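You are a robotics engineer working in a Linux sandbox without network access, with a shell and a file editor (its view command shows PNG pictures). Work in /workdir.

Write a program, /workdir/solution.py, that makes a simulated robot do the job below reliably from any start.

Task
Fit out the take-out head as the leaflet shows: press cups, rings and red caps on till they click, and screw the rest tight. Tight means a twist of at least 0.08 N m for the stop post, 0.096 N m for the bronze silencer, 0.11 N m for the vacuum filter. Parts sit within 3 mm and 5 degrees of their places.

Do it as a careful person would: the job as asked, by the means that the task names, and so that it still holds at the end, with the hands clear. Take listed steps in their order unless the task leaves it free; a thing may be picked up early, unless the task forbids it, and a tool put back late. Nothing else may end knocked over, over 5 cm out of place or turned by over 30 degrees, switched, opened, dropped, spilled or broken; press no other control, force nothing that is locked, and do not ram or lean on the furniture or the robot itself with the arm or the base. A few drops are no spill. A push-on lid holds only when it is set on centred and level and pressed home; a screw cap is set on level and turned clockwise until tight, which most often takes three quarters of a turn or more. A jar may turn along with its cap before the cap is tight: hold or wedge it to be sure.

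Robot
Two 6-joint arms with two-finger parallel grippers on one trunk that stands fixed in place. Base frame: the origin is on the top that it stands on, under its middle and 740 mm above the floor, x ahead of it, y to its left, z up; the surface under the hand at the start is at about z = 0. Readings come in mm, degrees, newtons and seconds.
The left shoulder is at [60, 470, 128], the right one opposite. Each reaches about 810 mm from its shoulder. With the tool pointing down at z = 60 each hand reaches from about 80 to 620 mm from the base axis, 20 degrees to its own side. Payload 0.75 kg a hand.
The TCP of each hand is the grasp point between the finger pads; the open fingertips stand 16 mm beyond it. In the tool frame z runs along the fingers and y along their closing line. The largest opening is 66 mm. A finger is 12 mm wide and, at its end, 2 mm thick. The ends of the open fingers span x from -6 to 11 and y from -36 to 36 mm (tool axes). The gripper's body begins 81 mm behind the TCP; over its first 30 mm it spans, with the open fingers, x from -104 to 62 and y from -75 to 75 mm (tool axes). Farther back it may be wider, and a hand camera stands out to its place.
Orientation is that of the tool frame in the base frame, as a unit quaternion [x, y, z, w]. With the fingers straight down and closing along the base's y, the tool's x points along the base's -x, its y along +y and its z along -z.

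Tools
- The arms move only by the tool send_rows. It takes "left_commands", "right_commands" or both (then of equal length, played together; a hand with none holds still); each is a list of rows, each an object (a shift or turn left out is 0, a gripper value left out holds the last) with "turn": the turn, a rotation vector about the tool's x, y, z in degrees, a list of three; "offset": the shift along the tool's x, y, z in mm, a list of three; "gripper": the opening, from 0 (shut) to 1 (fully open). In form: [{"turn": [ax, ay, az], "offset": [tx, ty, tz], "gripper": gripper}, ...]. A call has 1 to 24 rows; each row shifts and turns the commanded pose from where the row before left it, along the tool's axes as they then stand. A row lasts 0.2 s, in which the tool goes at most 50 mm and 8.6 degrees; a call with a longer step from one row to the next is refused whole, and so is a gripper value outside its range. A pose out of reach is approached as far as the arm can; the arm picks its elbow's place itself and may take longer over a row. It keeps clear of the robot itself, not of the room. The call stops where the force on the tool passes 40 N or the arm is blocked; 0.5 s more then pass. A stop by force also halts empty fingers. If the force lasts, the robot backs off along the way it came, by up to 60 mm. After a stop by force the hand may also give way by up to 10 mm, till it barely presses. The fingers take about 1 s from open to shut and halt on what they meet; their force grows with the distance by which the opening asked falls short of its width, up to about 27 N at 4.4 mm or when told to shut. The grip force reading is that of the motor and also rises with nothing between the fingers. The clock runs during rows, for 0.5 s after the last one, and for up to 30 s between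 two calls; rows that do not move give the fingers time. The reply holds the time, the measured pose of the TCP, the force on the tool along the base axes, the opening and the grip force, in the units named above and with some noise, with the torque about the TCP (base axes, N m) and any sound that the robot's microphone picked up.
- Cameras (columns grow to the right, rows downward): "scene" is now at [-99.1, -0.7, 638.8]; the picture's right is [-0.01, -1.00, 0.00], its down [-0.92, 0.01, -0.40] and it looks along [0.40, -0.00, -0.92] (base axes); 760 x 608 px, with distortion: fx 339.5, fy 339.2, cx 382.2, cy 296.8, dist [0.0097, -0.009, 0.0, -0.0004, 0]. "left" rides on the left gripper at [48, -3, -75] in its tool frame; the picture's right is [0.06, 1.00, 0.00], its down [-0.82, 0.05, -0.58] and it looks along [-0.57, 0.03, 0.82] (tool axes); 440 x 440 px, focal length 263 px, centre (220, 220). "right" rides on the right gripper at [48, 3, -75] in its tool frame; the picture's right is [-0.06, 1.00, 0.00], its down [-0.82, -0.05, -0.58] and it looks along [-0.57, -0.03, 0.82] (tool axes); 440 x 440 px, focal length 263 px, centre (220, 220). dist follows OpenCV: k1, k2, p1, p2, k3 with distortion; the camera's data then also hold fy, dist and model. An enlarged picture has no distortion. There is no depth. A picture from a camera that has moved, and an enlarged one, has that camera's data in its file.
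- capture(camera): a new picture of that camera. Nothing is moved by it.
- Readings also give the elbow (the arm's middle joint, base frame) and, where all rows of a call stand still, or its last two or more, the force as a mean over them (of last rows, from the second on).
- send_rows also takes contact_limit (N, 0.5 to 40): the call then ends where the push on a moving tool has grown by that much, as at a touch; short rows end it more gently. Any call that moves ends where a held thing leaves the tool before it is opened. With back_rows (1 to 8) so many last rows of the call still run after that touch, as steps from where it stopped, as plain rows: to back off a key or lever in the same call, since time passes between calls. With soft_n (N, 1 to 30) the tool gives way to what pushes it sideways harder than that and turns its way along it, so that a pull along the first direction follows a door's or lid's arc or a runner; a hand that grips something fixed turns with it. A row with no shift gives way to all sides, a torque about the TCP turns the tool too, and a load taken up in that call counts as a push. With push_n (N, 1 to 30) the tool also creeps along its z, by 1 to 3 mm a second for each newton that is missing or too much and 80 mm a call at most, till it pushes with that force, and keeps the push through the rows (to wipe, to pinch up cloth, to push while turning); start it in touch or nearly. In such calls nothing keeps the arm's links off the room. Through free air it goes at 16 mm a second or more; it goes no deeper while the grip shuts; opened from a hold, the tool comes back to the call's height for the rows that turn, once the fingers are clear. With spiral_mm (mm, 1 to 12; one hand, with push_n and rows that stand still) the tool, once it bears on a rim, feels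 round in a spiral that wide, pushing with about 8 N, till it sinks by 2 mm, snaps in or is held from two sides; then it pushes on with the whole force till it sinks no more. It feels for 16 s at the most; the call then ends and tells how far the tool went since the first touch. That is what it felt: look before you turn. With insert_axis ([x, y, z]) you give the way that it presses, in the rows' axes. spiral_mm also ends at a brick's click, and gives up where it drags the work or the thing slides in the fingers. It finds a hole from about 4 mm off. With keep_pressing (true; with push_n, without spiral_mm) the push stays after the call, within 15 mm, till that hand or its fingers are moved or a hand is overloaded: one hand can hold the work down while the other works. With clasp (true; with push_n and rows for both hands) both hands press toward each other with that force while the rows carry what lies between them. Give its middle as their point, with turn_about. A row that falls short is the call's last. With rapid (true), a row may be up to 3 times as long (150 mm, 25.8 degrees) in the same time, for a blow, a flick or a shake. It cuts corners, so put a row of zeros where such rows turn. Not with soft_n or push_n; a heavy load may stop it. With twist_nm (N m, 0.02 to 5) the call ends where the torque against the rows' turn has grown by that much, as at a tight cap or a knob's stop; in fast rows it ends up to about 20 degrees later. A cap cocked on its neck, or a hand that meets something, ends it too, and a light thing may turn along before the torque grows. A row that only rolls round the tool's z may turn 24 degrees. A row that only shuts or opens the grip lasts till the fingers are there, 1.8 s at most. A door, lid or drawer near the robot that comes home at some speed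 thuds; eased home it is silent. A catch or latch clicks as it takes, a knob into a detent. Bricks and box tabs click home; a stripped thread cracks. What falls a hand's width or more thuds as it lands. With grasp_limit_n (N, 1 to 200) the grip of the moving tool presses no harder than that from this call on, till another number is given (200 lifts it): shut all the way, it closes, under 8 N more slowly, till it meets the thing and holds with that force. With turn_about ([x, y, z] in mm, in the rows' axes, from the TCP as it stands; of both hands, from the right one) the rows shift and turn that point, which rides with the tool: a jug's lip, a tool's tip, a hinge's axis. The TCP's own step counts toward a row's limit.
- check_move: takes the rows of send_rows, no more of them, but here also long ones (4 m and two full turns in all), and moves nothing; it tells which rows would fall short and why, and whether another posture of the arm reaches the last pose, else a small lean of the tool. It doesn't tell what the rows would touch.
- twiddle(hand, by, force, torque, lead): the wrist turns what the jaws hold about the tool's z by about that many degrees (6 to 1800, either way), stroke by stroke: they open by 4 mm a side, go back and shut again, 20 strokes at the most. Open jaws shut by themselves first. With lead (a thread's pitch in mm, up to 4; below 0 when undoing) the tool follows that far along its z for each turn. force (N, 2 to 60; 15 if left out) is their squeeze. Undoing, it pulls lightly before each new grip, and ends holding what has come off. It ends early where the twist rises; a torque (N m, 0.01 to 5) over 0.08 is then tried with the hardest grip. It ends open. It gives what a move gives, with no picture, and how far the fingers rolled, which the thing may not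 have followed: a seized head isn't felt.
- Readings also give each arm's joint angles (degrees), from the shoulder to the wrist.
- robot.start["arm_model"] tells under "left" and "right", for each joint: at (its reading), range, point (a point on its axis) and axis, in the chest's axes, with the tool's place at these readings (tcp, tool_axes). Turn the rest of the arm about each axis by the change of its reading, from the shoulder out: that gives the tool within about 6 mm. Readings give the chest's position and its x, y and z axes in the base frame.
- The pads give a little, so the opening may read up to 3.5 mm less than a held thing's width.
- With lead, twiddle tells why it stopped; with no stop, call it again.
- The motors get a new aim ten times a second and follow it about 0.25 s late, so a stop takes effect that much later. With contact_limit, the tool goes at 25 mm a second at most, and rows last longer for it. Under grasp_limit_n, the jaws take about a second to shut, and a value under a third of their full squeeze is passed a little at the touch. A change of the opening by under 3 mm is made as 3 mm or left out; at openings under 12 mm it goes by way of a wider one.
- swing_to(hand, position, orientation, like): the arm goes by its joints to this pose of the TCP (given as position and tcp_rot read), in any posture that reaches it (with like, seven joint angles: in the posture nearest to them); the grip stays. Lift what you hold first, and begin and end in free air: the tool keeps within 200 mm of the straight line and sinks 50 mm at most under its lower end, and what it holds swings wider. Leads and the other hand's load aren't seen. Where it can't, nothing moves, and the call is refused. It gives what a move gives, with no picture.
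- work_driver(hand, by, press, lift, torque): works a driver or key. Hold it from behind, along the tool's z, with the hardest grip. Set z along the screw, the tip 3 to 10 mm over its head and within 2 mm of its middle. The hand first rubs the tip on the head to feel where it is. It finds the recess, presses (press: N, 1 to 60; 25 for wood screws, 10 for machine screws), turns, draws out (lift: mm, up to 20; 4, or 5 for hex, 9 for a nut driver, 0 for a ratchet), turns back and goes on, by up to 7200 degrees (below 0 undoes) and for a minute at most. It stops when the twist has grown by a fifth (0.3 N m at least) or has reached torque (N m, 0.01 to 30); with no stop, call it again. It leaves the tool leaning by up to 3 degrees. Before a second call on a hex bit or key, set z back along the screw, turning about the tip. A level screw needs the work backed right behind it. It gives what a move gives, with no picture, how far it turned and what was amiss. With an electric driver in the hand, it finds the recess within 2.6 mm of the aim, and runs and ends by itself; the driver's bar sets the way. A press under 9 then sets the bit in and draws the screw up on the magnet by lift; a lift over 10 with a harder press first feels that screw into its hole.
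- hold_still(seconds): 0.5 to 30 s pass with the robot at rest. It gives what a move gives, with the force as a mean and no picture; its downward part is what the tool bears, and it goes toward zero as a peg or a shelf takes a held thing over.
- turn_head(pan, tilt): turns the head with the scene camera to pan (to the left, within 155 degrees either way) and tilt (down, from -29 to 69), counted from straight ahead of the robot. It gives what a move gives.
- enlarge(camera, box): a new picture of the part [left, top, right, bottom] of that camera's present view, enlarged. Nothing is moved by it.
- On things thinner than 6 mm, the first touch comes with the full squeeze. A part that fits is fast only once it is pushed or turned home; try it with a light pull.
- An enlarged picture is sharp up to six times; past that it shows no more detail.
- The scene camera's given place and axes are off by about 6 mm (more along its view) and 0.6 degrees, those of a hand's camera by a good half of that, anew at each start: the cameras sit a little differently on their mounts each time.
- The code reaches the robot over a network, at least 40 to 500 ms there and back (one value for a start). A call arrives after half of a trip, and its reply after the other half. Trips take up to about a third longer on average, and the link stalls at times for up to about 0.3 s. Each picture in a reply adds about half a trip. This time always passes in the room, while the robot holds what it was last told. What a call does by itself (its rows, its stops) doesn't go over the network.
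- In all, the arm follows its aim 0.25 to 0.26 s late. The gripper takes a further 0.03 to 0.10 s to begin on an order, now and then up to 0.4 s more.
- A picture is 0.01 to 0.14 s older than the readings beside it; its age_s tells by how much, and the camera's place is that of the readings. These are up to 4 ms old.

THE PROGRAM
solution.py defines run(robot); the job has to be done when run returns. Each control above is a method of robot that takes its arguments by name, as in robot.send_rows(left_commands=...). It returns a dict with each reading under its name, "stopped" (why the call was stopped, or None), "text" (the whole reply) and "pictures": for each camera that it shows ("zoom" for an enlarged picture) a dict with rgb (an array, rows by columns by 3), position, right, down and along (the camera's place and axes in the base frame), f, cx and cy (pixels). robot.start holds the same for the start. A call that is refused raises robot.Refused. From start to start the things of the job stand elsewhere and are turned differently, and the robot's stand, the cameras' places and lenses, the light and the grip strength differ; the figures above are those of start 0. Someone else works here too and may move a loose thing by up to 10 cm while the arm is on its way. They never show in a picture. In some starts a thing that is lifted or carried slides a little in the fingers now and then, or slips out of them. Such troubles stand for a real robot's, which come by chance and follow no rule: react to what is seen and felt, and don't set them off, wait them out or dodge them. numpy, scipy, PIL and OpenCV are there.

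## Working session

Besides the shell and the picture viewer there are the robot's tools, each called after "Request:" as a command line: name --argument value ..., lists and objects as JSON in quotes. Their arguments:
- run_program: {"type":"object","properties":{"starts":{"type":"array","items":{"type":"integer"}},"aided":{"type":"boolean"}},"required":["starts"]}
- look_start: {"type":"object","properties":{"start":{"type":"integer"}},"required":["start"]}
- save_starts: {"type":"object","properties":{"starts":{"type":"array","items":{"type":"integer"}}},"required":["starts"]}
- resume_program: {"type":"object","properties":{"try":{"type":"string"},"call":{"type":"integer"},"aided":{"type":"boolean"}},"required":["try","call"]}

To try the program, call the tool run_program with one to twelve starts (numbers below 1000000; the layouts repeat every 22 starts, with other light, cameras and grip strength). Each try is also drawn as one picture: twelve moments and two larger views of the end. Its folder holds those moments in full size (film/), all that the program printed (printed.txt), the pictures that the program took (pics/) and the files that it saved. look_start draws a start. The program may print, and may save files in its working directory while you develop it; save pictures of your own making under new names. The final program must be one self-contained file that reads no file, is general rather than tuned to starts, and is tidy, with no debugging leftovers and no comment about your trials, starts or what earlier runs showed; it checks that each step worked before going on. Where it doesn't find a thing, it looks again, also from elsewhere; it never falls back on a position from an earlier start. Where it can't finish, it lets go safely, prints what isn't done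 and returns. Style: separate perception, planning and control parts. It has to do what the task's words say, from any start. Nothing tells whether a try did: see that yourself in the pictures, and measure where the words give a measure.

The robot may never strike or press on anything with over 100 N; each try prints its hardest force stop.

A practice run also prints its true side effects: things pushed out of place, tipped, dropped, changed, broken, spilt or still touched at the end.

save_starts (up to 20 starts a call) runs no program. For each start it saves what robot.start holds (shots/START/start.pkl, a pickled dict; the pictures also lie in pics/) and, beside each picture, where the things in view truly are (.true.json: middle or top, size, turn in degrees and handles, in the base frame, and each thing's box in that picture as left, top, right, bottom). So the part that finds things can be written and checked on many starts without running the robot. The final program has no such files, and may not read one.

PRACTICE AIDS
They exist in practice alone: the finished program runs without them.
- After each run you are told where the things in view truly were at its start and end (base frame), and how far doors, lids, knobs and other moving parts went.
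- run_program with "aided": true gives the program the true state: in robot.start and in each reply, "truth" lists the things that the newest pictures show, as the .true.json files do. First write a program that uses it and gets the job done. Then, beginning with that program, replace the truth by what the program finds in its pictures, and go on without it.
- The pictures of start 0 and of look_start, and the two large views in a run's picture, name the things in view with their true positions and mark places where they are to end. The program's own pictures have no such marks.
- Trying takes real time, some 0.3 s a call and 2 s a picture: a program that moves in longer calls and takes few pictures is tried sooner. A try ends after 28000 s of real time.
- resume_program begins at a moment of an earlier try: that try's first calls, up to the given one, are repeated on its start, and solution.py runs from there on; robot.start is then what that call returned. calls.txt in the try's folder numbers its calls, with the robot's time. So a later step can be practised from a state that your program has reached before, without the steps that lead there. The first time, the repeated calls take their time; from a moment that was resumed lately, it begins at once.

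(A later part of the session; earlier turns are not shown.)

View /workdir/v/m2.png

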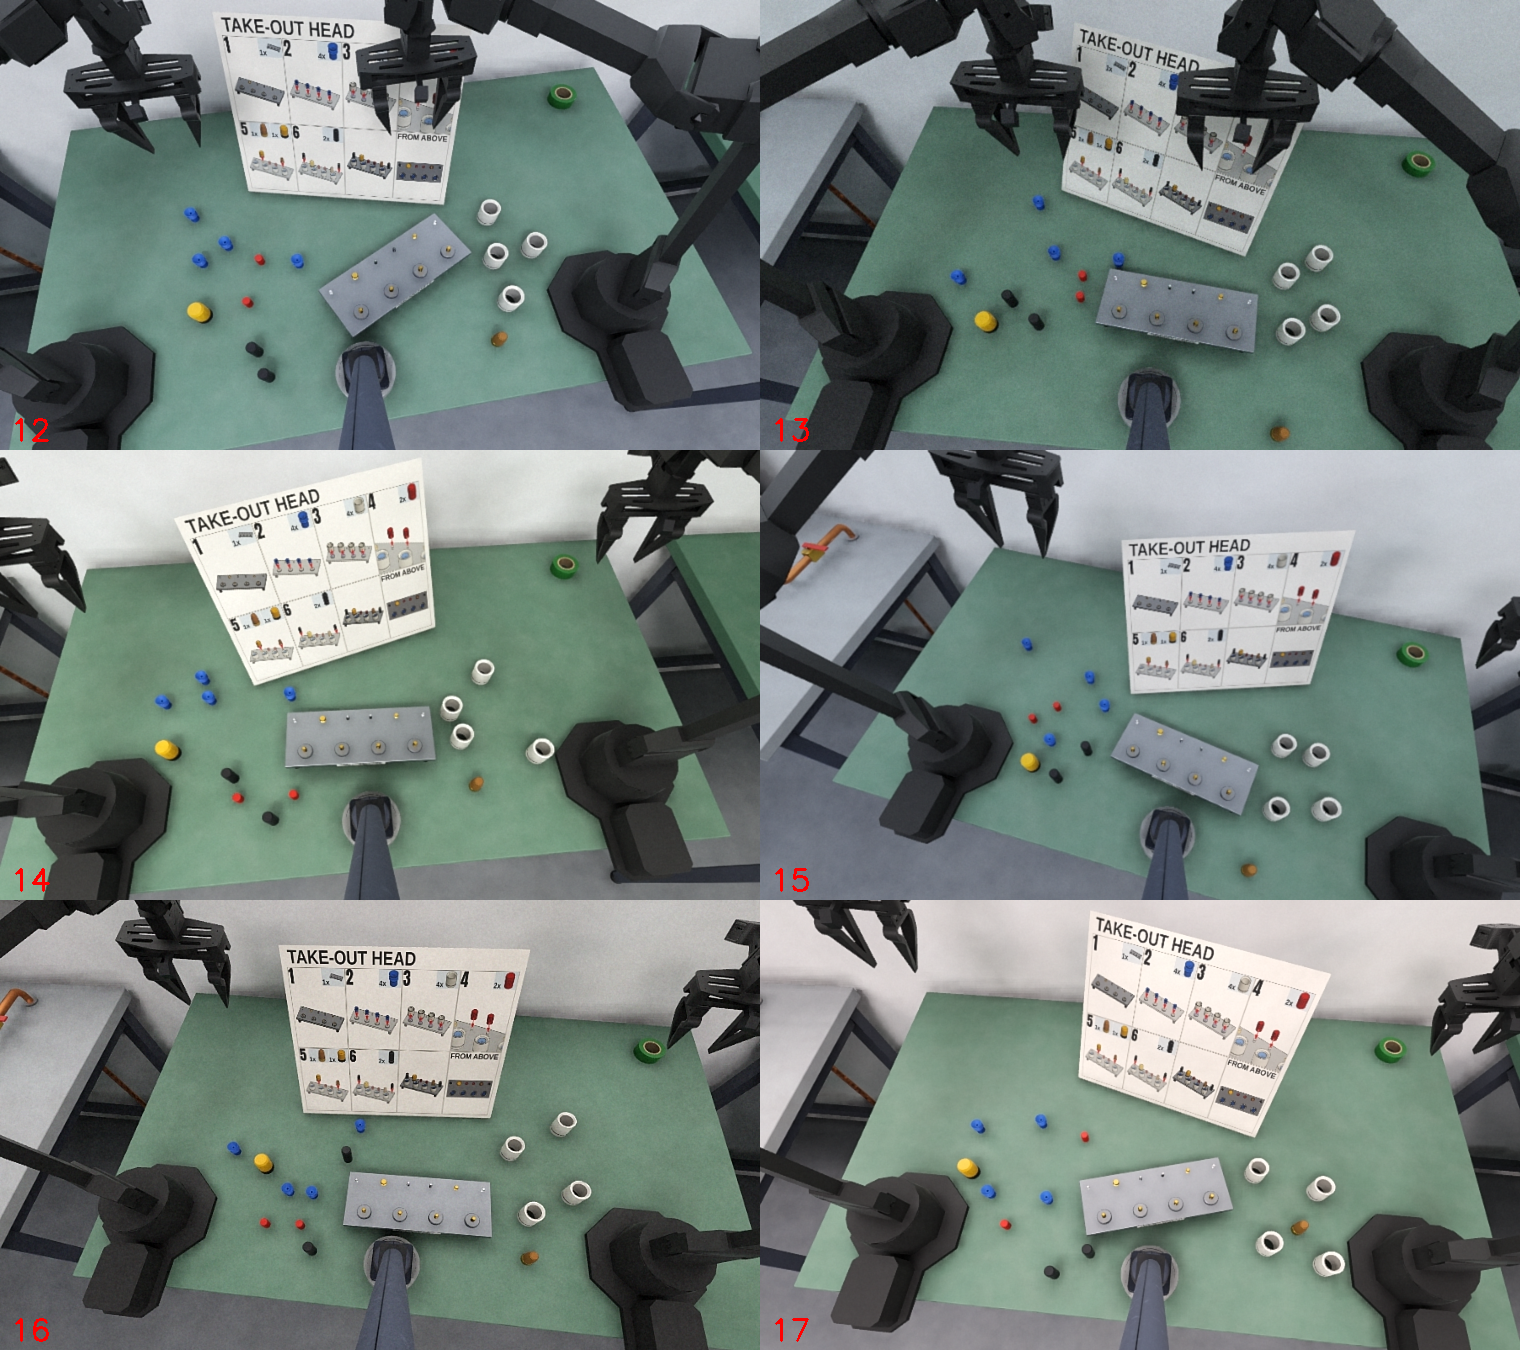

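```bash
cd /workdir && ls -la . dev runs shots/0 && cat dev/base.py dev/kin.py
```

```text
.:
total 44
drwxr-xr-x  8 agent agent 4096 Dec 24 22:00 .
drwxr-xr-x 22 root  root  4096 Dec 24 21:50 ..
drwxr-xr-x  2 agent agent 4096 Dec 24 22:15 dev
-rw-r--r--  1 agent agent  741 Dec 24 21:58 mont.py
drwxr-xr-x  2 agent agent 4096 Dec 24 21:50 pics
drwxr-xr-x  8 agent agent 4096 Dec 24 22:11 runs
drwxr-xr-x 26 agent agent 4096 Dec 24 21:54 shots
-rw-r--r--  1 agent agent 4752 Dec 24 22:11 solution.py
drwxr-xr-x  3 agent agent 4096 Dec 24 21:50 start0
drwxr-xr-x  2 agent agent 4096 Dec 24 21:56 v

dev:
total 88
drwxr-xr-x 2 agent agent 4096 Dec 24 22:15 .
drwxr-xr-x 8 agent agent 4096 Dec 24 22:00 ..
-rw-r--r-- 1 agent agent 3323 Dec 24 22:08 T6.pkl
-rw-r--r-- 1 agent agent 4182 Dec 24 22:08 T6b.pkl
-rw-r--r-- 1 agent agent  725 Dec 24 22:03 a1.py
-rw-r--r-- 1 agent agent 1468 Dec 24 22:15 a10.py
-rw-r--r-- 1 agent agent  861 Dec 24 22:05 a2.py
-rw-r--r-- 1 agent agent 4944 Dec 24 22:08 a3.py
-rw-r--r-- 1 agent agent 1505 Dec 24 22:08 a4.py
-rw-r--r-- 1 agent agent 1659 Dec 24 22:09 a5.py
-rw-r--r-- 1 agent agent 2605 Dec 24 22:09 a6.py
-rw-r--r-- 1 agent agent  878 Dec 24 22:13 a7.py
-rw-r--r-- 1 agent agent  733 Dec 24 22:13 a8.py
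-rw-r--r-- 1 agent agent 3235 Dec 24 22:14 a9.py
-rw-r--r-- 1 agent agent 2597 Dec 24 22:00 base.py
-rw-r--r-- 1 agent agent  757 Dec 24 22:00 e2.py
-rw-r--r-- 1 agent agent 1220 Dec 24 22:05 e3.py
-rw-r--r-- 1 agent agent  952 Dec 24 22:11 e4.py
-rw-r--r-- 1 agent agent 3906 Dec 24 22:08 fit.py
-rw-r--r-- 1 agent agent 1203 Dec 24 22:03 kin.py

runs:
total 32
drwxr-xr-x 8 agent agent 4096 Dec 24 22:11 .
drwxr-xr-x 8 agent agent 4096 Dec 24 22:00 ..
drwxr-xr-x 3 agent agent 4096 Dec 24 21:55 003_start2
drwxr-xr-x 4 agent agent 4096 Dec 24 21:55 004_start2
drwxr-xr-x 4 agent agent 4096 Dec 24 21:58 005_start2
drwxr-xr-x 4 agent agent 4096 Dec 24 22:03 006_start2
drwxr-xr-x 4 agent agent 4096 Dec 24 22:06 007_start2
drwxr-xr-x 4 agent agent 4096 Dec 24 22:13 008_start2

shots/0:
total 2508
drwxr-xr-x  3 agent agent    4096 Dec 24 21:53 .
drwxr-xr-x 26 agent agent    4096 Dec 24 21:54 ..
drwxr-xr-x  2 agent agent    4096 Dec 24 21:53 pics
-rw-r--r--  1 agent agent 2552651 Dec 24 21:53 start.pkl
import pickle, os, time, numpy as np, cv2
from scipy.spatial.transform import Rotation as Rot
np.set_printoptions(precision=2, suppress=True, linewidth=200)
DOWN=np.diag([-1.,1,-1])
def Rz(a): return Rot.from_euler('z',a,degrees=True).as_matrix()
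def Ry(a): return Rot.from_euler('y',a,degrees=True).as_matrix()
def Rx(a): return Rot.from_euler('x',a,degrees=True).as_matrix()
LOG=[]
class Arm:
    def __init__(s, robot, side):
        s.r=robot; s.side=side; s.upd(robot.start); s.cp=s.p.copy(); s.cR=s.R.copy()
    def upd(s,r):
        s.last=r; s.p=np.array(r[s.side+'_position']); s.R=Rot.from_quat(r[s.side+'_tcp_rot']).as_matrix()
    def rows(s,p,R,step=30,grip=None):
        rv=Rot.from_matrix(s.cR.T@R).as_rotvec(degrees=True); d=p-s.cp
        n=max(1,int(np.ceil(max(np.linalg.norm(d)/step,np.linalg.norm(rv)/8))))
        out=[];Rk=s.cR
        for i in range(n):
            row=dict(offset=list(map(float,Rk.T@d/n)),turn=list(map(float,rv/n)))
            if grip is not None: row['gripper']=grip
            out.append(row); Rk=Rk@Rot.from_rotvec(rv/n,degrees=True).as_matrix()
        return out
    def note(s,r,tag='go'):
        LOG.append((tag,s.side,s.cp.copy(),s.cR.copy(),r))
        print(tag,s.side,'t',r['t'],'cmd',s.cp,'err',s.p-s.cp,'rot',Rot.from_matrix(s.R@s.cR.T).as_rotvec(degrees=True),'F',r[s.side+'_force'],'w',r[s.side+'_grip_width'],r['stopped'] or '')
    def swing(s,p,R):
        p=np.array(p,float)
        r=s.r.swing_to(hand=s.side,position=list(map(float,p)),orientation=list(map(float,Rot.from_matrix(R).as_quat()))); s.upd(r); s.cp=p; s.cR=R; s.note(r,'swing'); return r
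    def go(s,p,R,step=30,grip=None,still=0,**kw):
        p=np.array(p,float)
        rows=s.rows(p,R,step,grip)+[{}]*still
        for i in range(0,len(rows),24):
            r=s.r.send_rows(**{s.side+'_commands':rows[i:i+24]},**kw)
        s.upd(r); s.cp=p; s.cR=R; s.note(r)
        return r
    def shot(s,tag,box=None,cam=None):
        cam=cam or s.side
        r=s.r.capture(camera=cam) if box is None else s.r.enlarge(camera=cam,box=[int(b) for b in box])
        LOG.append(('pic',cam,tag,box,list(r['pictures'].values())[0],s.last,r.get('truth')))
        return list(r['pictures'].values())[0]
    def tiles(s,tag,n=2,rows=None):
        s.shot(tag); w=440//n
        for i in range(rows or n):
            for j in range(n): s.shot(tag,[j*w,i*w,j*w+w,i*w+w])
def proj(p,X):
    d=np.asarray(X,float)-p['position']; z=d@p['along']
    return np.stack([d@p['right']/z*p['f']+p['cx'],d@p['down']/z*p['f']+p['cy']],-1)
def save(): pickle.dump(LOG,open('log.pkl','wb'))
import numpy as np
from scipy.spatial.transform import Rotation as Rot
class Kin:
    def __init__(s,m,chest):
        k=[0,1,3,4,5,6]
        s.at=np.array(m['at'])[k]; s.pt=np.array(m['point'])[k]+chest; s.ax=np.array(m['axis'])[k]; s.ax/=np.linalg.norm(s.ax,axis=1)[:,None]
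        s.tcp=np.array(m['tcp'])+chest; s.R=Rot.from_matrix(np.array(m['tool_axes']).T).as_matrix(); s.range=np.array(m['range'])[k]
    def fk(s,q,jac=False):
        R=np.eye(3); t=np.zeros(3); A=[];P=[]
        for i in range(6):
            A.append(R@s.ax[i]); P.append(R@s.pt[i]+t)
            Ri=Rot.from_rotvec(s.ax[i]*(q[i]-s.at[i]),degrees=True).as_matrix()
            t=t+R@(s.pt[i]-Ri@s.pt[i]); R=R@Ri
        p=R@s.tcp+t; Rt=R@s.R
        if not jac: return p,Rt
        A=np.array(A);P=np.array(P)
        return p,Rt,np.vstack([np.cross(A,p-P).T,A.T]),P
    def ik(s,p,R,q):
        q=np.array(q,float)
        for i in range(20):
            a,b,J,_=s.fk(q,True)
            e=np.r_[p-a,Rot.from_matrix(R@b.T).as_rotvec()]
            d=np.degrees(np.linalg.solve(J,e)); q+=d
            if abs(d).max()<1e-4: break
        return q
def joints(r,side): return np.array(r[side+'_joint angles'])[[0,1,3,4,5,6]]
```

```bash
cd /workdir && cat dev/fit.py && cat dev/a5.py && cat shots/2/pics/000_scene.true.json | head -80
```

```text
"""Offline bundle fit of shapes and camera poses to picture edges."""
import numpy as np, cv2, pickle
from scipy.spatial.transform import Rotation as Rot
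from scipy.ndimage import map_coordinates, gaussian_filter1d
np.set_printoptions(precision=2, suppress=True, linewidth=200)
def T_of(R,p):
    T=np.eye(4); T[:3,:3]=R; T[:3,3]=p; return T
def ex(v): return T_of(Rot.from_rotvec(v[3:],degrees=True).as_matrix(),v[:3])
def lg(T): return np.r_[T[:3,3],Rot.from_matrix(T[:3,:3]).as_rotvec(degrees=True)]
def ap(T,X): return X@T[:3,:3].T+T[:3,3]
inv=np.linalg.inv
def campose(p): return T_of(Rot.from_matrix(np.array([p['right'],p['down'],p['along']]).T).as_matrix(),p['position'])
def px(p,Xc): return Xc[...,:2]/Xc[...,2:]*p['f']+[p['cx'],p['cy']]
def chans(rgb):
    f=cv2.GaussianBlur(rgb.astype(np.float32),(0,0),0.7); r,g,b=f[...,0],f[...,1],f[...,2]; m=(r+g+b)/3+12
    return dict(rgb=f,plate=-(g-(r+b)/2)/m*4,brass=(r-b)/m*1.0,blue=(b-g)/m*1.0,red=(r-g)/m,dark=np.log(m)*-1)
def hides(prof,pts,eye,both=False,eps=0.04):
    r,z=prof.T
    zs=np.r_[z,(z[1:]+z[:-1])/2,z[1:]*.25+z[:-1]*.75,z[1:]*.75+z[:-1]*.25]; rs=np.r_[r,(r[1:]+r[:-1])/2,r[1:]*.25+r[:-1]*.75,r[1:]*.75+r[:-1]*.25]
    zz=np.linspace(z.min(),z.max(),30); zs=np.r_[zs,zz]; rs=np.r_[rs,np.interp(zz,z,r)]
    d=eye-pts; t=(zs[None]-pts[:,2:])/d[:,2:]
    q=np.hypot(pts[:,:1]+t*d[:,:1],pts[:,1:2]+t*d[:,1:2])
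    ins=q<rs-eps
    if not both: ins&=(t>2e-4)&(t<1)
    return ins.any(1)
def contour(prof,eye,step,creases=()):
    """samples: (index float into profile, phi, kind) kind 0 circle silhouette, 1 limb, 2 crease"""
    S=[]; rho=np.hypot(*eye[:2]); p0=np.arctan2(eye[1],eye[0])
    for i,(r,z) in enumerate(prof):
        n=max(12,int(2*np.pi*r/step)); ph=np.arange(n)*2*np.pi/n
        S+=[(i,a,0) for a in ph]
        if i+1<len(prof):
            r2,z2=prof[i+1]
            if z2-z<0.8: continue
            k=(r-r2)/(z2-z); c=(r-k*(eye[2]-z))/rho
            if abs(c)<1:
                n=max(1,int(np.hypot(r2-r,z2-z)/step))
                for s in (1,-1): S+=[(i+(j+.5)/n,p0+s*np.arccos(c),1) for j in range(n)]
    S=np.array(S); P=spts(prof,S)
    sil=~hides(prof,P,eye,True)
    cre=~sil&np.isin(S[:,0],creases)&~hides(prof,P,eye)
    S[cre,2]=2
    return S[sil|cre]
def spts(prof,S):
    i=np.arange(len(prof)); r=np.interp(S[:,0],i,prof[:,0]); z=np.interp(S[:,0],i,prof[:,1])
    return np.c_[r*np.cos(S[:,1]),r*np.sin(S[:,1]),z]
def snormals(prof,S,eye):
    P=spts(prof,S); t=np.c_[-np.sin(S[:,1]),np.cos(S[:,1]),0*S[:,1]]
    S2=S.copy(); S2[:,0]+=1e-3; l=S[:,2]==1; t[l]=(spts(prof,S2)-P)[l]
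    n=np.cross(t,eye-P); n/=np.linalg.norm(n,axis=1)[:,None]
    return P,n*np.sign((n[:,:2]*P[:,:2]).sum(1))[:,None]
def search(C,uv,nn,chan,rng,darkthr=None):
    s=np.arange(-rng-2,rng+2.01,.5); q=uv[:,None]+s[None,:,None]*nn[:,None]-.5
    mx,my=q[...,0].astype(np.float32),q[...,1].astype(np.float32)
    col=cv2.remap(C['rgb'],mx,my,cv2.INTER_CUBIC,borderMode=cv2.BORDER_REPLICATE)
    if chan=='any':
        g=np.linalg.norm(col[:,3:-1]-col[:,1:-3],axis=2); g=np.linalg.norm(col[:,2:]-col[:,:-2],axis=2)[:,1:-1]/60
    else:
        v=cv2.remap(C[chan],mx,my,cv2.INTER_CUBIC,borderMode=cv2.BORDER_REPLICATE); g=(v[:,:-2]-v[:,2:])[:,1:-1]
    ss=s[2:-2]; pk=np.zeros_like(g); pk[:,1:-1]=np.where((g[:,1:-1]>=g[:,2:])&(g[:,1:-1]>g[:,:-2]),g[:,1:-1],0)
    k=np.clip((pk*np.exp(-.5*(ss/rng*1.2)**2)).argmax(1),1,len(ss)-2); i=np.arange(len(k))
    a,b,c=g[i,k-1],g[i,k],g[i,k+1]; off=ss[k]+.25*(a-c)/np.minimum(a-2*b+c,-1e-6)
    ok=pk[i,k]>0.06
    h,w=C['rgb'].shape[:2]; ok&=(uv[:,0]>3)&(uv[:,0]<w-3)&(uv[:,1]>3)&(uv[:,1]<h-3)
    if darkthr is not None:
        lum=col.max(2); ok&=(lum[i,np.clip(k+2+6,0,len(s)-1)]>darkthr)
    return off,ok,b
def drawpts(im,uv,col,sc):
    for u,v in uv:
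        if abs(u)<5000 and abs(v)<5000: cv2.circle(im,(int((u*sc-.5)*8),int((v*sc-.5)*8)),6,col,-1,cv2.LINE_AA,3)
import sys; sys.path.insert(0,'dev'); sys.path.insert(0,'.')
from a3 import *
from kin import *
Ts,p=pickle.load(open('dev/T6b.pkl','rb'))
st=pickle.load(open('shots/2/start.pkl','rb'))
np.set_printoptions(formatter={'float':lambda x:'%6.2f'%x})
for side in ('left','right'):
    K=Kin(st['arm_model'][side],np.array(st['chest position']))
    D=[]
    for n,v in views.items():
        if v['side']!=side: continue
        r=v['r']; Tr=T_of(Rot.from_quat(r[side+'_tcp_rot']).as_matrix(),r[side+'_position']); C=PL@v['T0']; M=inv(Tr)@C
        q=K.ik(Tr[:3,3],Tr[:3,:3],joints(r,side)); Tt=PL@Ts[n]@inv(M)
        E=lg(inv(Tr)@Tt)
        print(n,'q',q,'base err',Tt[:3,3]-Tr[:3,3],Rot.from_matrix(Tt[:3,:3]@Tr[:3,:3].T).as_rotvec(degrees=True),'dq',K.ik(Tt[:3,3],Tt[:3,:3],q)-q)
        D.append((q,M,PL@Ts[n],Tr))
    print(lg(M))
    def grav(q):
        p,R,J,P=K.fk(q,True); ms=[(0.8,(P[1]+P[2])/2,1),(0.8,(P[2]+P[4])/2,3),(0.9,P[4]+R[:,2]*80,5)]
        return np.array([sum(J[3:,i]@np.cross((c-P[i])/1000,[0,0,-9.81*m]) for m,c,k in ms if k>=i) for i in range(6)])
    G=[grav(d[0]) for d in D]
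    for name,mask in (('off',[1]*6+[0]*6),('off+grav',[1]*6+[0,1,1,1,1,0])):
        mask=np.array(mask)
        def f(x):
            y=x[:12]*mask; out=[]
            for (q,M,C,Tr),g in zip(D,G):
                p,R=K.fk(q+y[:6]+y[6:]*g); out.append(lg(inv(T_of(R,p)@M@ex(x[12:18]))@ex(np.r_[x[18:21],0,0,x[21]])@C)*[1,1,1,3,3,3])
            return np.r_[np.ravel(out),x[:12]*.01,x[12:15]*.1,x[15:18]*.5,x[18:]*.3]
        s=least_squares(f,np.zeros(22)); print(name,s.x[:6],s.x[6:12],s.x[12:18],s.x[18:]); print(s.fun[:54].reshape(-1,6)/[1,1,1,3,3,3])
{"time_s": 0.0, "things": [{"name": "take-out head plate", "centre": [171.0, 8.0, 25.0], "size": [280.0, 112.0, 50.0], "yaw": -78.0, "tilt": 0, "foot_top_z": [0.0, 50.0], "box": [305, 237, 464, 319]}, {"name": "suction cup", "centre": [202.0, 422.0, 13.0], "size": [22.0, 22.0, 25.0], "yaw": -80.0, "tilt": 0, "foot_top_z": [0.0, 25.0], "box": [162, 252, 179, 266]}, {"name": "centring ring", "centre": [126.0, -229.0, 18.0], "size": [39.0, 39.0, 36.0], "yaw": -57.0, "tilt": 0, "foot_top_z": [0.0, 36.0], "box": [498, 290, 525, 316]}, {"name": "suction cup", "centre": [210.0, 319.0, 13.0], "size": [22.0, 22.0, 25.0], "yaw": -64.0, "tilt": 0, "foot_top_z": [0.0, 25.0], "box": [216, 250, 231, 264]}, {"name": "centring ring", "centre": [51.0, -339.0, 18.0], "size": [39.0, 39.0, 36.0], "yaw": -58.0, "tilt": 0, "foot_top_z": [0.0, 36.0], "box": [562, 331, 594, 357]}, {"name": "suction cup", "centre": [220.0, 266.0, 13.0], "size": [22.0, 22.0, 25.0], "yaw": -90.0, "tilt": 0, "foot_top_z": [0.0, 25.0], "box": [244, 245, 258, 260]}, {"name": "centring ring", "centre": [249.0, -194.0, 18.0], "size": [39.0, 39.0, 36.0], "yaw": -116.0, "tilt": 0, "foot_top_z": [0.0, 36.0], "box": [475, 230, 500, 256]}, {"name": "suction cup", "centre": [300.0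, 90.0, 13.0], "size": [22.0, 22.0, 25.0], "yaw": -115.0, "tilt": 0, "foot_top_z": [0.0, 25.0], "box": [338, 212, 349, 227]}, {"name": "centring ring", "centre": [244.0, -270.0, 18.0], "size": [39.0, 39.0, 36.0], "yaw": -102.0, "tilt": 0, "foot_top_z": [0.0, 36.0], "box": [513, 234, 540, 260]}, {"name": "blanking cap", "centre": [135.0, 289.0, 10.0], "size": [15.0, 15.0, 20.0], "yaw": -109.0, "tilt": 0, "foot_top_z": [0.0, 20.0], "box": [228, 288, 240, 299]}, {"name": "stop post", "centre": [70.0, 197.0, 21.0], "size": [19.0, 19.0, 42.0], "yaw": -116.0, "tilt": 0, "foot_top_z": [0.0, 42.0], "box": [268, 319, 285, 335]}, {"name": "blanking cap", "centre": [230.0, 187.0, 10.0], "size": [15.0, 15.0, 20.0], "yaw": -123.0, "tilt": 0, "foot_top_z": [0.0, 20.0], "box": [289, 245, 298, 256]}, {"name": "stop post", "centre": [101.0, 246.0, 21.0], "size": [19.0, 19.0, 42.0], "yaw": -97.0, "tilt": 0, "foot_top_z": [0.0, 42.0], "box": [242, 301, 260, 318]}, {"name": "bronze silencer", "centre": [62.0, -264.0, 19.0], "size": [22.0, 22.0, 38.0], "yaw": -96.0, "tilt": 0, "foot_top_z": [0.0, 38.0], "box": [524, 330, 543, 346]}, {"name": "vacuum filter", "centre": [75.0, 319.0, 20.0], "size": [30.0, 30.0, 40.0], "yaw": -96.0, "tilt": 0, "foot_top_z": [0.0, 40.0], "box": [197, 312, 222, 334]}, {"name": "insulating tape", "centre": [580.0, -520.0, 10.0], "size": [62.0, 62.0, 19.0], "yaw": -90.0, "tilt": 0, "foot_top_z": [0.0, 19.0], "box": [601, 107, 634, 135]}]}
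```

View /workdir/start0/pics/000_scene.png

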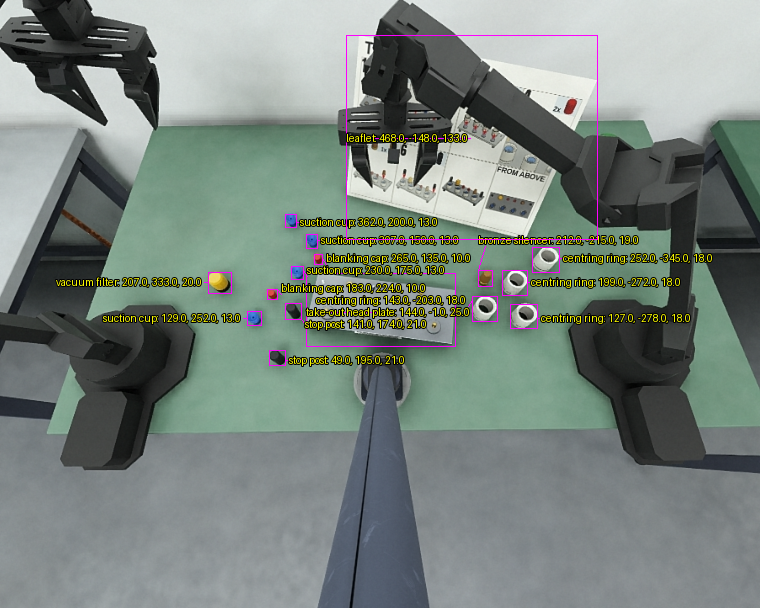

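```bash
cd /workdir && cat dev/a3.py dev/a9.py dev/a10.py dev/e2.py dev/e4.py mont.py; ls v runs/006_start2 runs/006_start2/pics | head -80
```

```text
import sys; sys.path.insert(0,'dev'); sys.path.insert(0,'.')
from fit import *
import mont
from scipy.optimize import least_squares
L=pickle.load(open('runs/006_start2/log.pkl','rb'))
PL=T_of(Rot.from_euler('z',12,degrees=True).as_matrix(),[171,8,0])
P0=dict(fx=-29.,y1=102.,y2=34.,bx=36.5,ys=125.,yf=70.5,yc=22.,ysil=-72.5,top=30.,boss=37.,br=14.2,bc=1.2,barb=50.,pr=4.,pc=1.3,pch=2.,fr=6.5,fh=38.,fc=1.3,sr=4.5,sh=38.,sc=1.2,cr=3.,ch=40.,cc=1.2,tr=3.,th=40.,tc=1.,hx=56.,hy=140.,cch=2.,fch=2.,sch=2.,tch=2.)
def bodies(p):
    B=[]
    def pin(r,h,c,ch,z0): return np.array([(r,z0),(r,h-ch),(r-c,h)])
    for y in (p['y1'],p['y2'],-p['y2'],-p['y1']):
        B.append(((p['fx'],y),pin(p['pr'],p['barb'],p['pc'],p['pch'],p['boss']),'brass',(2,)))
        B.append(((p['fx'],y),pin(p['br'],p['boss'],p['bc'],p['bc'],p['top']),'any',(2,)))
    B.append(((p['bx'],p['yf']),pin(p['fr'],p['fh'],p['fc'],p['fch'],p['top']),'brass',(2,)))
    B.append(((p['bx'],p['ysil']),pin(p['sr'],p['sh'],p['sc'],p['sch'],p['top']),'brass',(2,)))
    for s in (1,-1):
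        B.append(((p['bx'],s*p['yc']),pin(p['cr'],p['ch'],p['cc'],p['cch'],p['top']),'any',(2,)))
        B.append(((p['bx'],s*p['ys']),pin(p['tr'],p['th'],p['tc'],p['tch'],p['top']),'any',(2,)))
    return B
def rect(p,S):
    k=S[:,0].astype(int); t=S[:,1]; hx,hy=p['hx'],p['hy']
    return np.c_[np.choose(k,[hx+0*t,-hx+0*t,t*hx,t*hx]),np.choose(k,[t*hy,t*hy,hy+0*t,-hy+0*t]),p['top']+0*t]
views={}
for e in L:
    if e[0]=='pic':
        v=views.setdefault(e[2],dict(pics=[],T=inv(PL)@campose(e[4]),r=e[5],side=e[1])); e[4]['C']=chans(e[4]['rgb']); v['pics'].append(e[4])
for v in views.values(): v['T0']=v['T'].copy()
def measure(v,pic,p,rng,kinds):
    T=v['T']; eye=T[:3,3]; W=inv(T); B=bodies(p); M=[]
    def add(bi,S,X,N,chan):
        Xc=ap(W,X); ok=Xc[:,2]>20
        for j,(o,pr,_,_) in enumerate(B):
            if j!=bi and (bi<0 or np.hypot(*np.subtract(o,B[bi][0]))<70): ok&=~hides(pr,X-np.r_[o,0],eye-np.r_[o,0],eps=-.3 if bi<0 or o!=B[bi][0] else .04)
        uv=px(pic,Xc); ok&=(uv>0).all(1)&(uv<pic['rgb'].shape[1::-1]).all(1)
        if not ok.any(): return
        S,uv,N=S[ok],uv[ok],N[ok]; nn=(N@W[:3,:3].T)[:,:2]; nn/=np.linalg.norm(nn,axis=1)[:,None]
        for c,m in ((chan,S[:,2]<2),('any',S[:,2]==2)):
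            if m.any() and c in kinds:
                off,good,_=search(pic['C'],uv[m],nn[m],c,rng if c!='any' else min(rng,2.),50)
                M.append((bi,S[m][good],(uv[m]+off[:,None]*nn[m])[good],nn[m][good],pic))
    for bi,(o,pr,ch,cr) in enumerate(B):
        o=np.r_[o,0]; S=contour(pr,eye-o,np.linalg.norm(eye-o)/pic['f']*3,cr)
        if ch=='brass': S=S[S[:,0]>0.3]
        X,N=snormals(pr,S,eye-o); add(bi,S,X+o,N,ch)
    S=np.array([(k,t,0) for k in range(4) for t in np.linspace(-.95,.95,60 if k<2 else 24)]); X=rect(p,S)
    out=np.array([[1,0,0],[-1,0,0],[0,1,0],[0,-1,0.]])[S[:,0].astype(int)]; N=np.cross(np.cross(out,[0,0,1.]),eye-X); N*=np.sign((N*out).sum(1))[:,None]
    m=((eye-X)*out).sum(1)<0
    add(-1,S[m],X[m],N[m],'plate')
    return [m for m in M if len(m[1])]
def resid(M,p,T,B=None):
    B=B or bodies(p); W=inv(T); R=[]
    for bi,S,q,nn,pic in M:
        X=rect(p,S) if bi<0 else spts(B[bi][1],S)+np.r_[B[bi][0],0]
        R.append(((px(pic,ap(W,X))-q)*nn).sum(1))
    return np.concatenate(R)
def show(v,pic,p,sc=2):
    im=cv2.resize(pic['rgb'][...,::-1],None,fx=sc,fy=sc,interpolation=cv2.INTER_CUBIC); B=bodies(p)
    for bi,S,q,nn,_ in measure(v,pic,p,2.,('brass','plate','any')):
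        X=rect(p,S) if bi<0 else spts(B[bi][1],S)+np.r_[B[bi][0],0]
        drawpts(im,px(pic,ap(inv(v['T']),X)),(255,0,255),sc)
    return im
def posefit(v,p,pics,sched):
    for rng,kinds in sched:
        M=sum([measure(v,pic,p,rng,kinds) for pic in pics],[])
        f=lambda x: np.r_[resid(M,p,v['T']@ex(x)),x*.05]
        x=least_squares(f,np.zeros(6),loss='cauchy',f_scale=max(.5,rng/4),max_nfev=8).x; v['T']=v['T']@ex(x)
    return np.median(abs(resid(M,p,v['T'])))
def coarse(v,p):
    pic=v['pics'][0]; obs=(pic['C']['brass']>0.55).astype(np.float32); obs=cv2.GaussianBlur(obs,(0,0),2); best=(-1,None)
    X=np.array([np.r_[o,pr[1,1]-2] for o,pr,ch,_ in bodies(p) if ch=='brass'])
    for a in np.arange(-8,8.1,.5):
      for b in np.arange(-8,8.1,.5):
        for c in (-3,0,3):
            T=v['T']@ex(np.r_[0,0,0,a,b,c]); uv=px(pic,ap(inv(T),X)); s=map_coordinates(obs,uv.T[::-1]-.5,order=1).sum()
            if s>best[0]: best=(s,T)
    v['T']=best[1]
if __name__=='__main__':
    p=dict(P0)
    for n,v in views.items():
        if n!='scene': coarse(v,p)
        bp=('brass','plate')
        e=posefit(v,p,v['pics'][:1] if n!='scene' else v['pics'],[(20,bp),(12,bp),(8,bp),(5,bp),(3,bp),(2,bp+('any',))])
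        print(n,e,lg(inv(v['T0'])@v['T']))
    pickle.dump({n:v['T'] for n,v in views.items()},open('dev/T6.pkl','wb'))
    mont.mont([show(v,v['pics'][0],p) for n,v in list(views.items())[:12]],'v/a.png',4,440)
import sys; sys.path.insert(0,'dev'); sys.path.insert(0,'.')
from fit import *
import mont
from scipy.optimize import least_squares
L=pickle.load(open('runs/008_start2/log.pkl','rb'))
def item(pic,r,side):
    Tr=T_of(Rot.from_quat(r[side+'_tcp_rot']).as_matrix(),r[side+'_position']); return dict(pic=pic,M=inv(Tr)@campose(pic),w=r[side+'_grip_width'],C=chans(pic['rgb']))
G=[[item(e[4],e[5],'left') for e in L if e[0]=='pic' and e[2]=='fing' and e[5]['left_grip_width']>5]]
for s in range(24):
    st=pickle.load(open(f'shots/{s}/start.pkl','rb'))
    for side in ('left','right'): G.append([item(st['pictures'][side],st,side)])
print('given mounts',np.mean([lg(g[0]['M']) for g in G[1::2]],0),np.std([lg(g[0]['M']) for g in G[1::2]],0))
def lines(x,w):
    xa,xb,zt,ya,xc,yc,xd,yd,y0,zb=x; out=[]
    for s in (1,-1):
        A,B,A2,C,D=[np.array([a,s*(w/2+y0+b),c]) for a,b,c in((xa,0,zt),(xb,0,zb),(xa,ya,zt),(xc,yc,-15),(xd,yd,-15))]
        out+=[(A,B,s,6),(A2,C,-s,16),(B,D,s,16)]
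    P=np.vstack([a+(b-a)*np.linspace(.15,.85,n)[:,None] for a,b,s,n in out]); T=np.vstack([np.tile((b-a)*s,(n,1)) for a,b,s,n in out]); return P,T
x=np.array([9,-1,16,1,16,14,-6,2,0,16.]); ms=np.zeros((len(G),6)); ms[0]=[-2.00,-3.39,-1.65,-0.08,0.46,0.35]
def meas(g,m,rng):
    out=[]
    for it in g:
        W=inv(it['M']@ex(m)); P,T=lines(x,it['w']); uv=px(it['pic'],ap(W,P)); t=px(it['pic'],ap(W,P+T*.01))-uv; nn=np.c_[-t[:,1],t[:,0]]/np.linalg.norm(t,axis=1)[:,None]
        off,ok,st=search(it['C'],uv,nn,'dark',rng); out.append((it,uv+off[:,None]*nn,nn,ok&(st>.12)))
    return out
def res(M,x,m): return np.concatenate([((px(it['pic'],ap(inv(it['M']@ex(m)),lines(x,it['w'])[0]))-q)*nn).sum(1)[ok] for it,q,nn,ok in M])
W=np.array([.5,.5,.5,3,3,3])*.5
for rng in [25,20,12,8,5,3,3,2,2,2,2]:
    n=len(x); H=np.zeros((n,n)); gg=np.zeros(n); keep=[]; rs=[]
    for g,m in zip(G,ms):
        M=meas(g,m,rng); r=res(M,x,m); w=1/(1+(r/max(.5,rng/3))**2); rs.append(r)
        A=np.array([(res(M,x+d*1e-3,m)-r)/1e-3 for d in np.eye(n)]).T; B=np.array([(res(M,x,m+d*1e-3)-r)/1e-3 for d in np.eye(6)]).T
        Hb=inv(B.T@(w[:,None]*B)+np.diag(W**2)); Hab=A.T@(w[:,None]*B); gb=B.T@(w*r)+W**2*m
        H+=A.T@(w[:,None]*A)-Hab@Hb@Hab.T; gg+=A.T@(w*r)-Hab@Hb@gb; keep.append((Hb,Hab,gb))
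    d=-np.linalg.solve(H+np.eye(n)*.3,gg); x+=d
    for m,(Hb,Hab,gb) in zip(ms,keep): m+=-Hb@(gb+Hab.T@d)
    print(np.median(abs(np.concatenate(rs))),x)
print(ms[0],'start2',ms[5],ms[6],'mean',ms[1::2].mean(0),ms[2::2].mean(0),'std',ms[1:].std(0),abs(ms).max(0))
ims=[]
for g,m in [([G[0][1]],ms[0]),([G[0][8]],ms[0])]+list(zip(G,ms))[1:5]:
    it=g[0]; im=cv2.resize(it['pic']['rgb'][...,::-1],None,fx=2,fy=2); drawpts(im,px(it['pic'],ap(inv(it['M']@ex(m)),lines(x,it['w'])[0])),(255,0,255),2); ims.append(im[200:680])
mont.mont(ims,'v/a.png',2,400)
print('---')
m=ms[5].copy()
for it in G[0]:
    y=np.zeros(3); w0=it['w']
    def mm(y): return lg(inv(it['M'])@T_of(np.eye(3),[y[2],y[1],0])@it['M']@ex(m))
    for rng in (10,5,3,2):
        it['w']=w0+y[0]; M=meas([it],mm(y),rng)
        def f(y): it['w']=w0+y[0]; return res(M,x,mm(y))
        s=least_squares(f,y,loss='soft_l1',f_scale=.5); y=s.x
    print(w0,it['pic']['f'],y,np.median(abs(s.fun)))
import sys,json; sys.path.insert(0,'dev'); sys.path.insert(0,'.')
from fit import *
from collections import defaultdict
D=defaultdict(list); mind=[]
for s in range(24):
    st=pickle.load(open(f'shots/{s}/start.pkl','rb'))
    for cam in ('scene','left','right'):
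        im=st['pictures'][cam]['rgb'].astype(float); T=json.load(open(f'shots/{s}/pics/000_{cam}.true.json'))['things']
        g=(im[...,1]-np.maximum(im[...,0],im[...,2]))/(im.mean(2)+10); m=g>.08
        if m.sum()>3000: D['table '+cam].append(np.median(im[m],0))
        if cam=='scene':
          for t in T:
            l,tp,r,b=t['box']; c=im[(tp+b)//2-1:(tp+b)//2+2,(l+r)//2-1:(l+r)//2+2].reshape(-1,3); D[t['name']].append(np.median(c,0))
          P=np.array([t['centre'][:2]+[t['size'][0]/2] for t in T if t['size'][0]<50]); d=np.linalg.norm(P[:,None,:2]-P[None,:,:2],axis=2)+np.eye(len(P))*1e3
          pl=[t for t in T if 'plate' in t['name']][0]; Q=(P[:,:2]-pl['centre'][:2])@Rot.from_euler('z',pl['yaw']+90,degrees=True).as_matrix()[:2,:2]; e=np.linalg.norm(np.maximum(abs(Q)-[56,140],0),axis=1)-P[:,2]
          mind.append([d.min(),(d-P[:,2]-P[:,2:]).min(),e.min(),np.hypot(P[:,0]-60,abs(P[:,1])-470).min(),np.hypot(P[:,0],P[:,1]).min()])
for k,v in D.items():
    v=np.array(v); l=np.log((v+8)); print('%-22s'%k,len(v),'mean',np.percentile(v.mean(1),[2,50,98]),'r-g',np.percentile(l[:,0]-l[:,1],[2,50,98]),'b-g',np.percentile(l[:,2]-l[:,1],[2,50,98]))
print(np.array(mind).T.round(0))
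def run(robot):
  try:
    L=Arm(robot,'left'); R=Arm(robot,'right')
    for b in ([300,220,400,330],[380,215,480,325]): L.shot('scene',b,'scene')
    for A,sg in ((L,1),(R,-1)):
        A.swing([230,sg*200,200],DOWN)
        for k,(p,yaw,tilt) in enumerate([((200,60,140),0,0),((200,-30,130),0,0),((180,70,90),-30,0),((190,-30,90),20,0),((170,40,120),-80,0),((170,60,90),-80,30),((170,120,70),-75,45),((200,30,220),0,0),((170,60,130),40,0)]):
            Rm=Rz(sg*yaw)@Ry(-tilt)@DOWN
            A.go([A.cp[0],A.cp[1],max(A.cp[2],130)],A.cR)
            A.go([p[0],sg*p[1],max(p[2],130)],Rm)
            A.go([p[0],sg*p[1],p[2]],Rm,still=2); A.tiles(f'{A.side}{k}')
        A.go([200,sg*200,200],DOWN)
        A.go([300,sg*400,250],DOWN)
  finally: save()
def run(robot):
  try:
    L=Arm(robot,'left'); R=Arm(robot,'right')
    L.swing([400,400,150],Rz(-100)@DOWN); L.go([400,420,70],Rz(-100)@DOWN)
    for w in (66,50,40,30,22,15,8,0):
        L.go(L.cp,L.cR,grip=w/66,still=3); L.shot('fing'); L.shot('fing',[110,80,330,300])
    L.go([300,150,200],DOWN,grip=30/66)
    R.swing([150,50,200],Rz(20)@Ry(-45)@DOWN); R.shot('other')
    R.swing([300,-300,200],DOWN)
    K=Kin(robot.start['arm_model']['left'],np.array(robot.start['chest position']))
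    L.swing([170,20,160],DOWN); L.go([170,20,100],DOWN,still=3)
    qc=K.ik(L.cp,L.cR,joints(L.last,'left'))
    def step(dq,tag,still=0):
        nonlocal qc
        qc=qc+dq; p,Rm=K.fk(qc); r=L.go(p,Rm,still=still)
    for j,st,n in ((0,.06,8),(0,-.06,12),(0,.06,8),(1,.1,6),(1,-.3,10),(1,-.1,4),(1,.3,8),(1,.1,4),(2,.1,6),(2,-.25,8),(2,-.1,4),(4,.15,6),(4,-.15,10),(3,.1,5),(3,-.1,8)):
        for i in range(n): step(np.eye(6)[j]*st,'')
  finally: save()
import sys,cv2,numpy as np
def mont(files,out,cols=3,h=440,labels=True):
    ims=[]
    for f in files:
        im=cv2.imread(f) if isinstance(f,str) else f
        im=cv2.resize(im,(int(im.shape[1]*h/im.shape[0]),h),interpolation=cv2.INTER_AREA if im.shape[0]>h else cv2.INTER_CUBIC)
        if labels and isinstance(f,str): cv2.putText(im,f.split('/')[-1][:-4],(4,14),0,.5,(255,0,255),1)
        ims.append(im)
    w=max(i.shape[1] for i in ims)
    ims=[np.pad(i,((0,0),(0,w-i.shape[1]),(0,0))) for i in ims]
    while len(ims)%cols: ims.append(ims[0]*0)
    cv2.imwrite(out,np.vstack([np.hstack(ims[i:i+cols]) for i in range(0,len(ims),cols)]))
if __name__=='__main__':
    mont(sys.argv[3:],'v/a.png',int(sys.argv[1]),int(sys.argv[2]))
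runs/006_start2:
calls.txt
film
film.png
log.pkl
pics
printed.txt
solution.py

runs/006_start2/pics:
000_left.json
000_left.png
000_right.json
000_right.png
000_scene.json
000_scene.png
001_zoom.json
001_zoom.png
002_zoom.json
002_zoom.png
008_left.json
008_left.png
009_zoom.json
009_zoom.png
010_zoom.json
010_zoom.png
011_zoom.json
011_zoom.png
012_zoom.json
012_zoom.png
016_left.json
016_left.png
018_zoom.json
018_zoom.png
019_zoom.json
019_zoom.png
020_zoom.json
020_zoom.png
021_zoom.json
021_zoom.png
025_left.json
025_left.png
027_zoom.json
027_zoom.png
028_zoom.json
028_zoom.png
029_zoom.json
029_zoom.png
030_zoom.json
030_zoom.png
035_left.json
035_left.png
036_zoom.json
036_zoom.png
037_zoom.json
037_zoom.png
038_zoom.json
038_zoom.png
039_zoom.json
039_zoom.png
044_left.json
044_left.png
045_zoom.json
045_zoom.png
046_zoom.json
046_zoom.png
047_zoom.json
047_zoom.png
048_zoom.json
048_zoom.png
053_left.json
053_left.png
054_zoom.json
054_zoom.png
055_zoom.json
055_zoom.png
056_zoom.json
056_zoom.png
057_zoom.json
057_zoom.png
```

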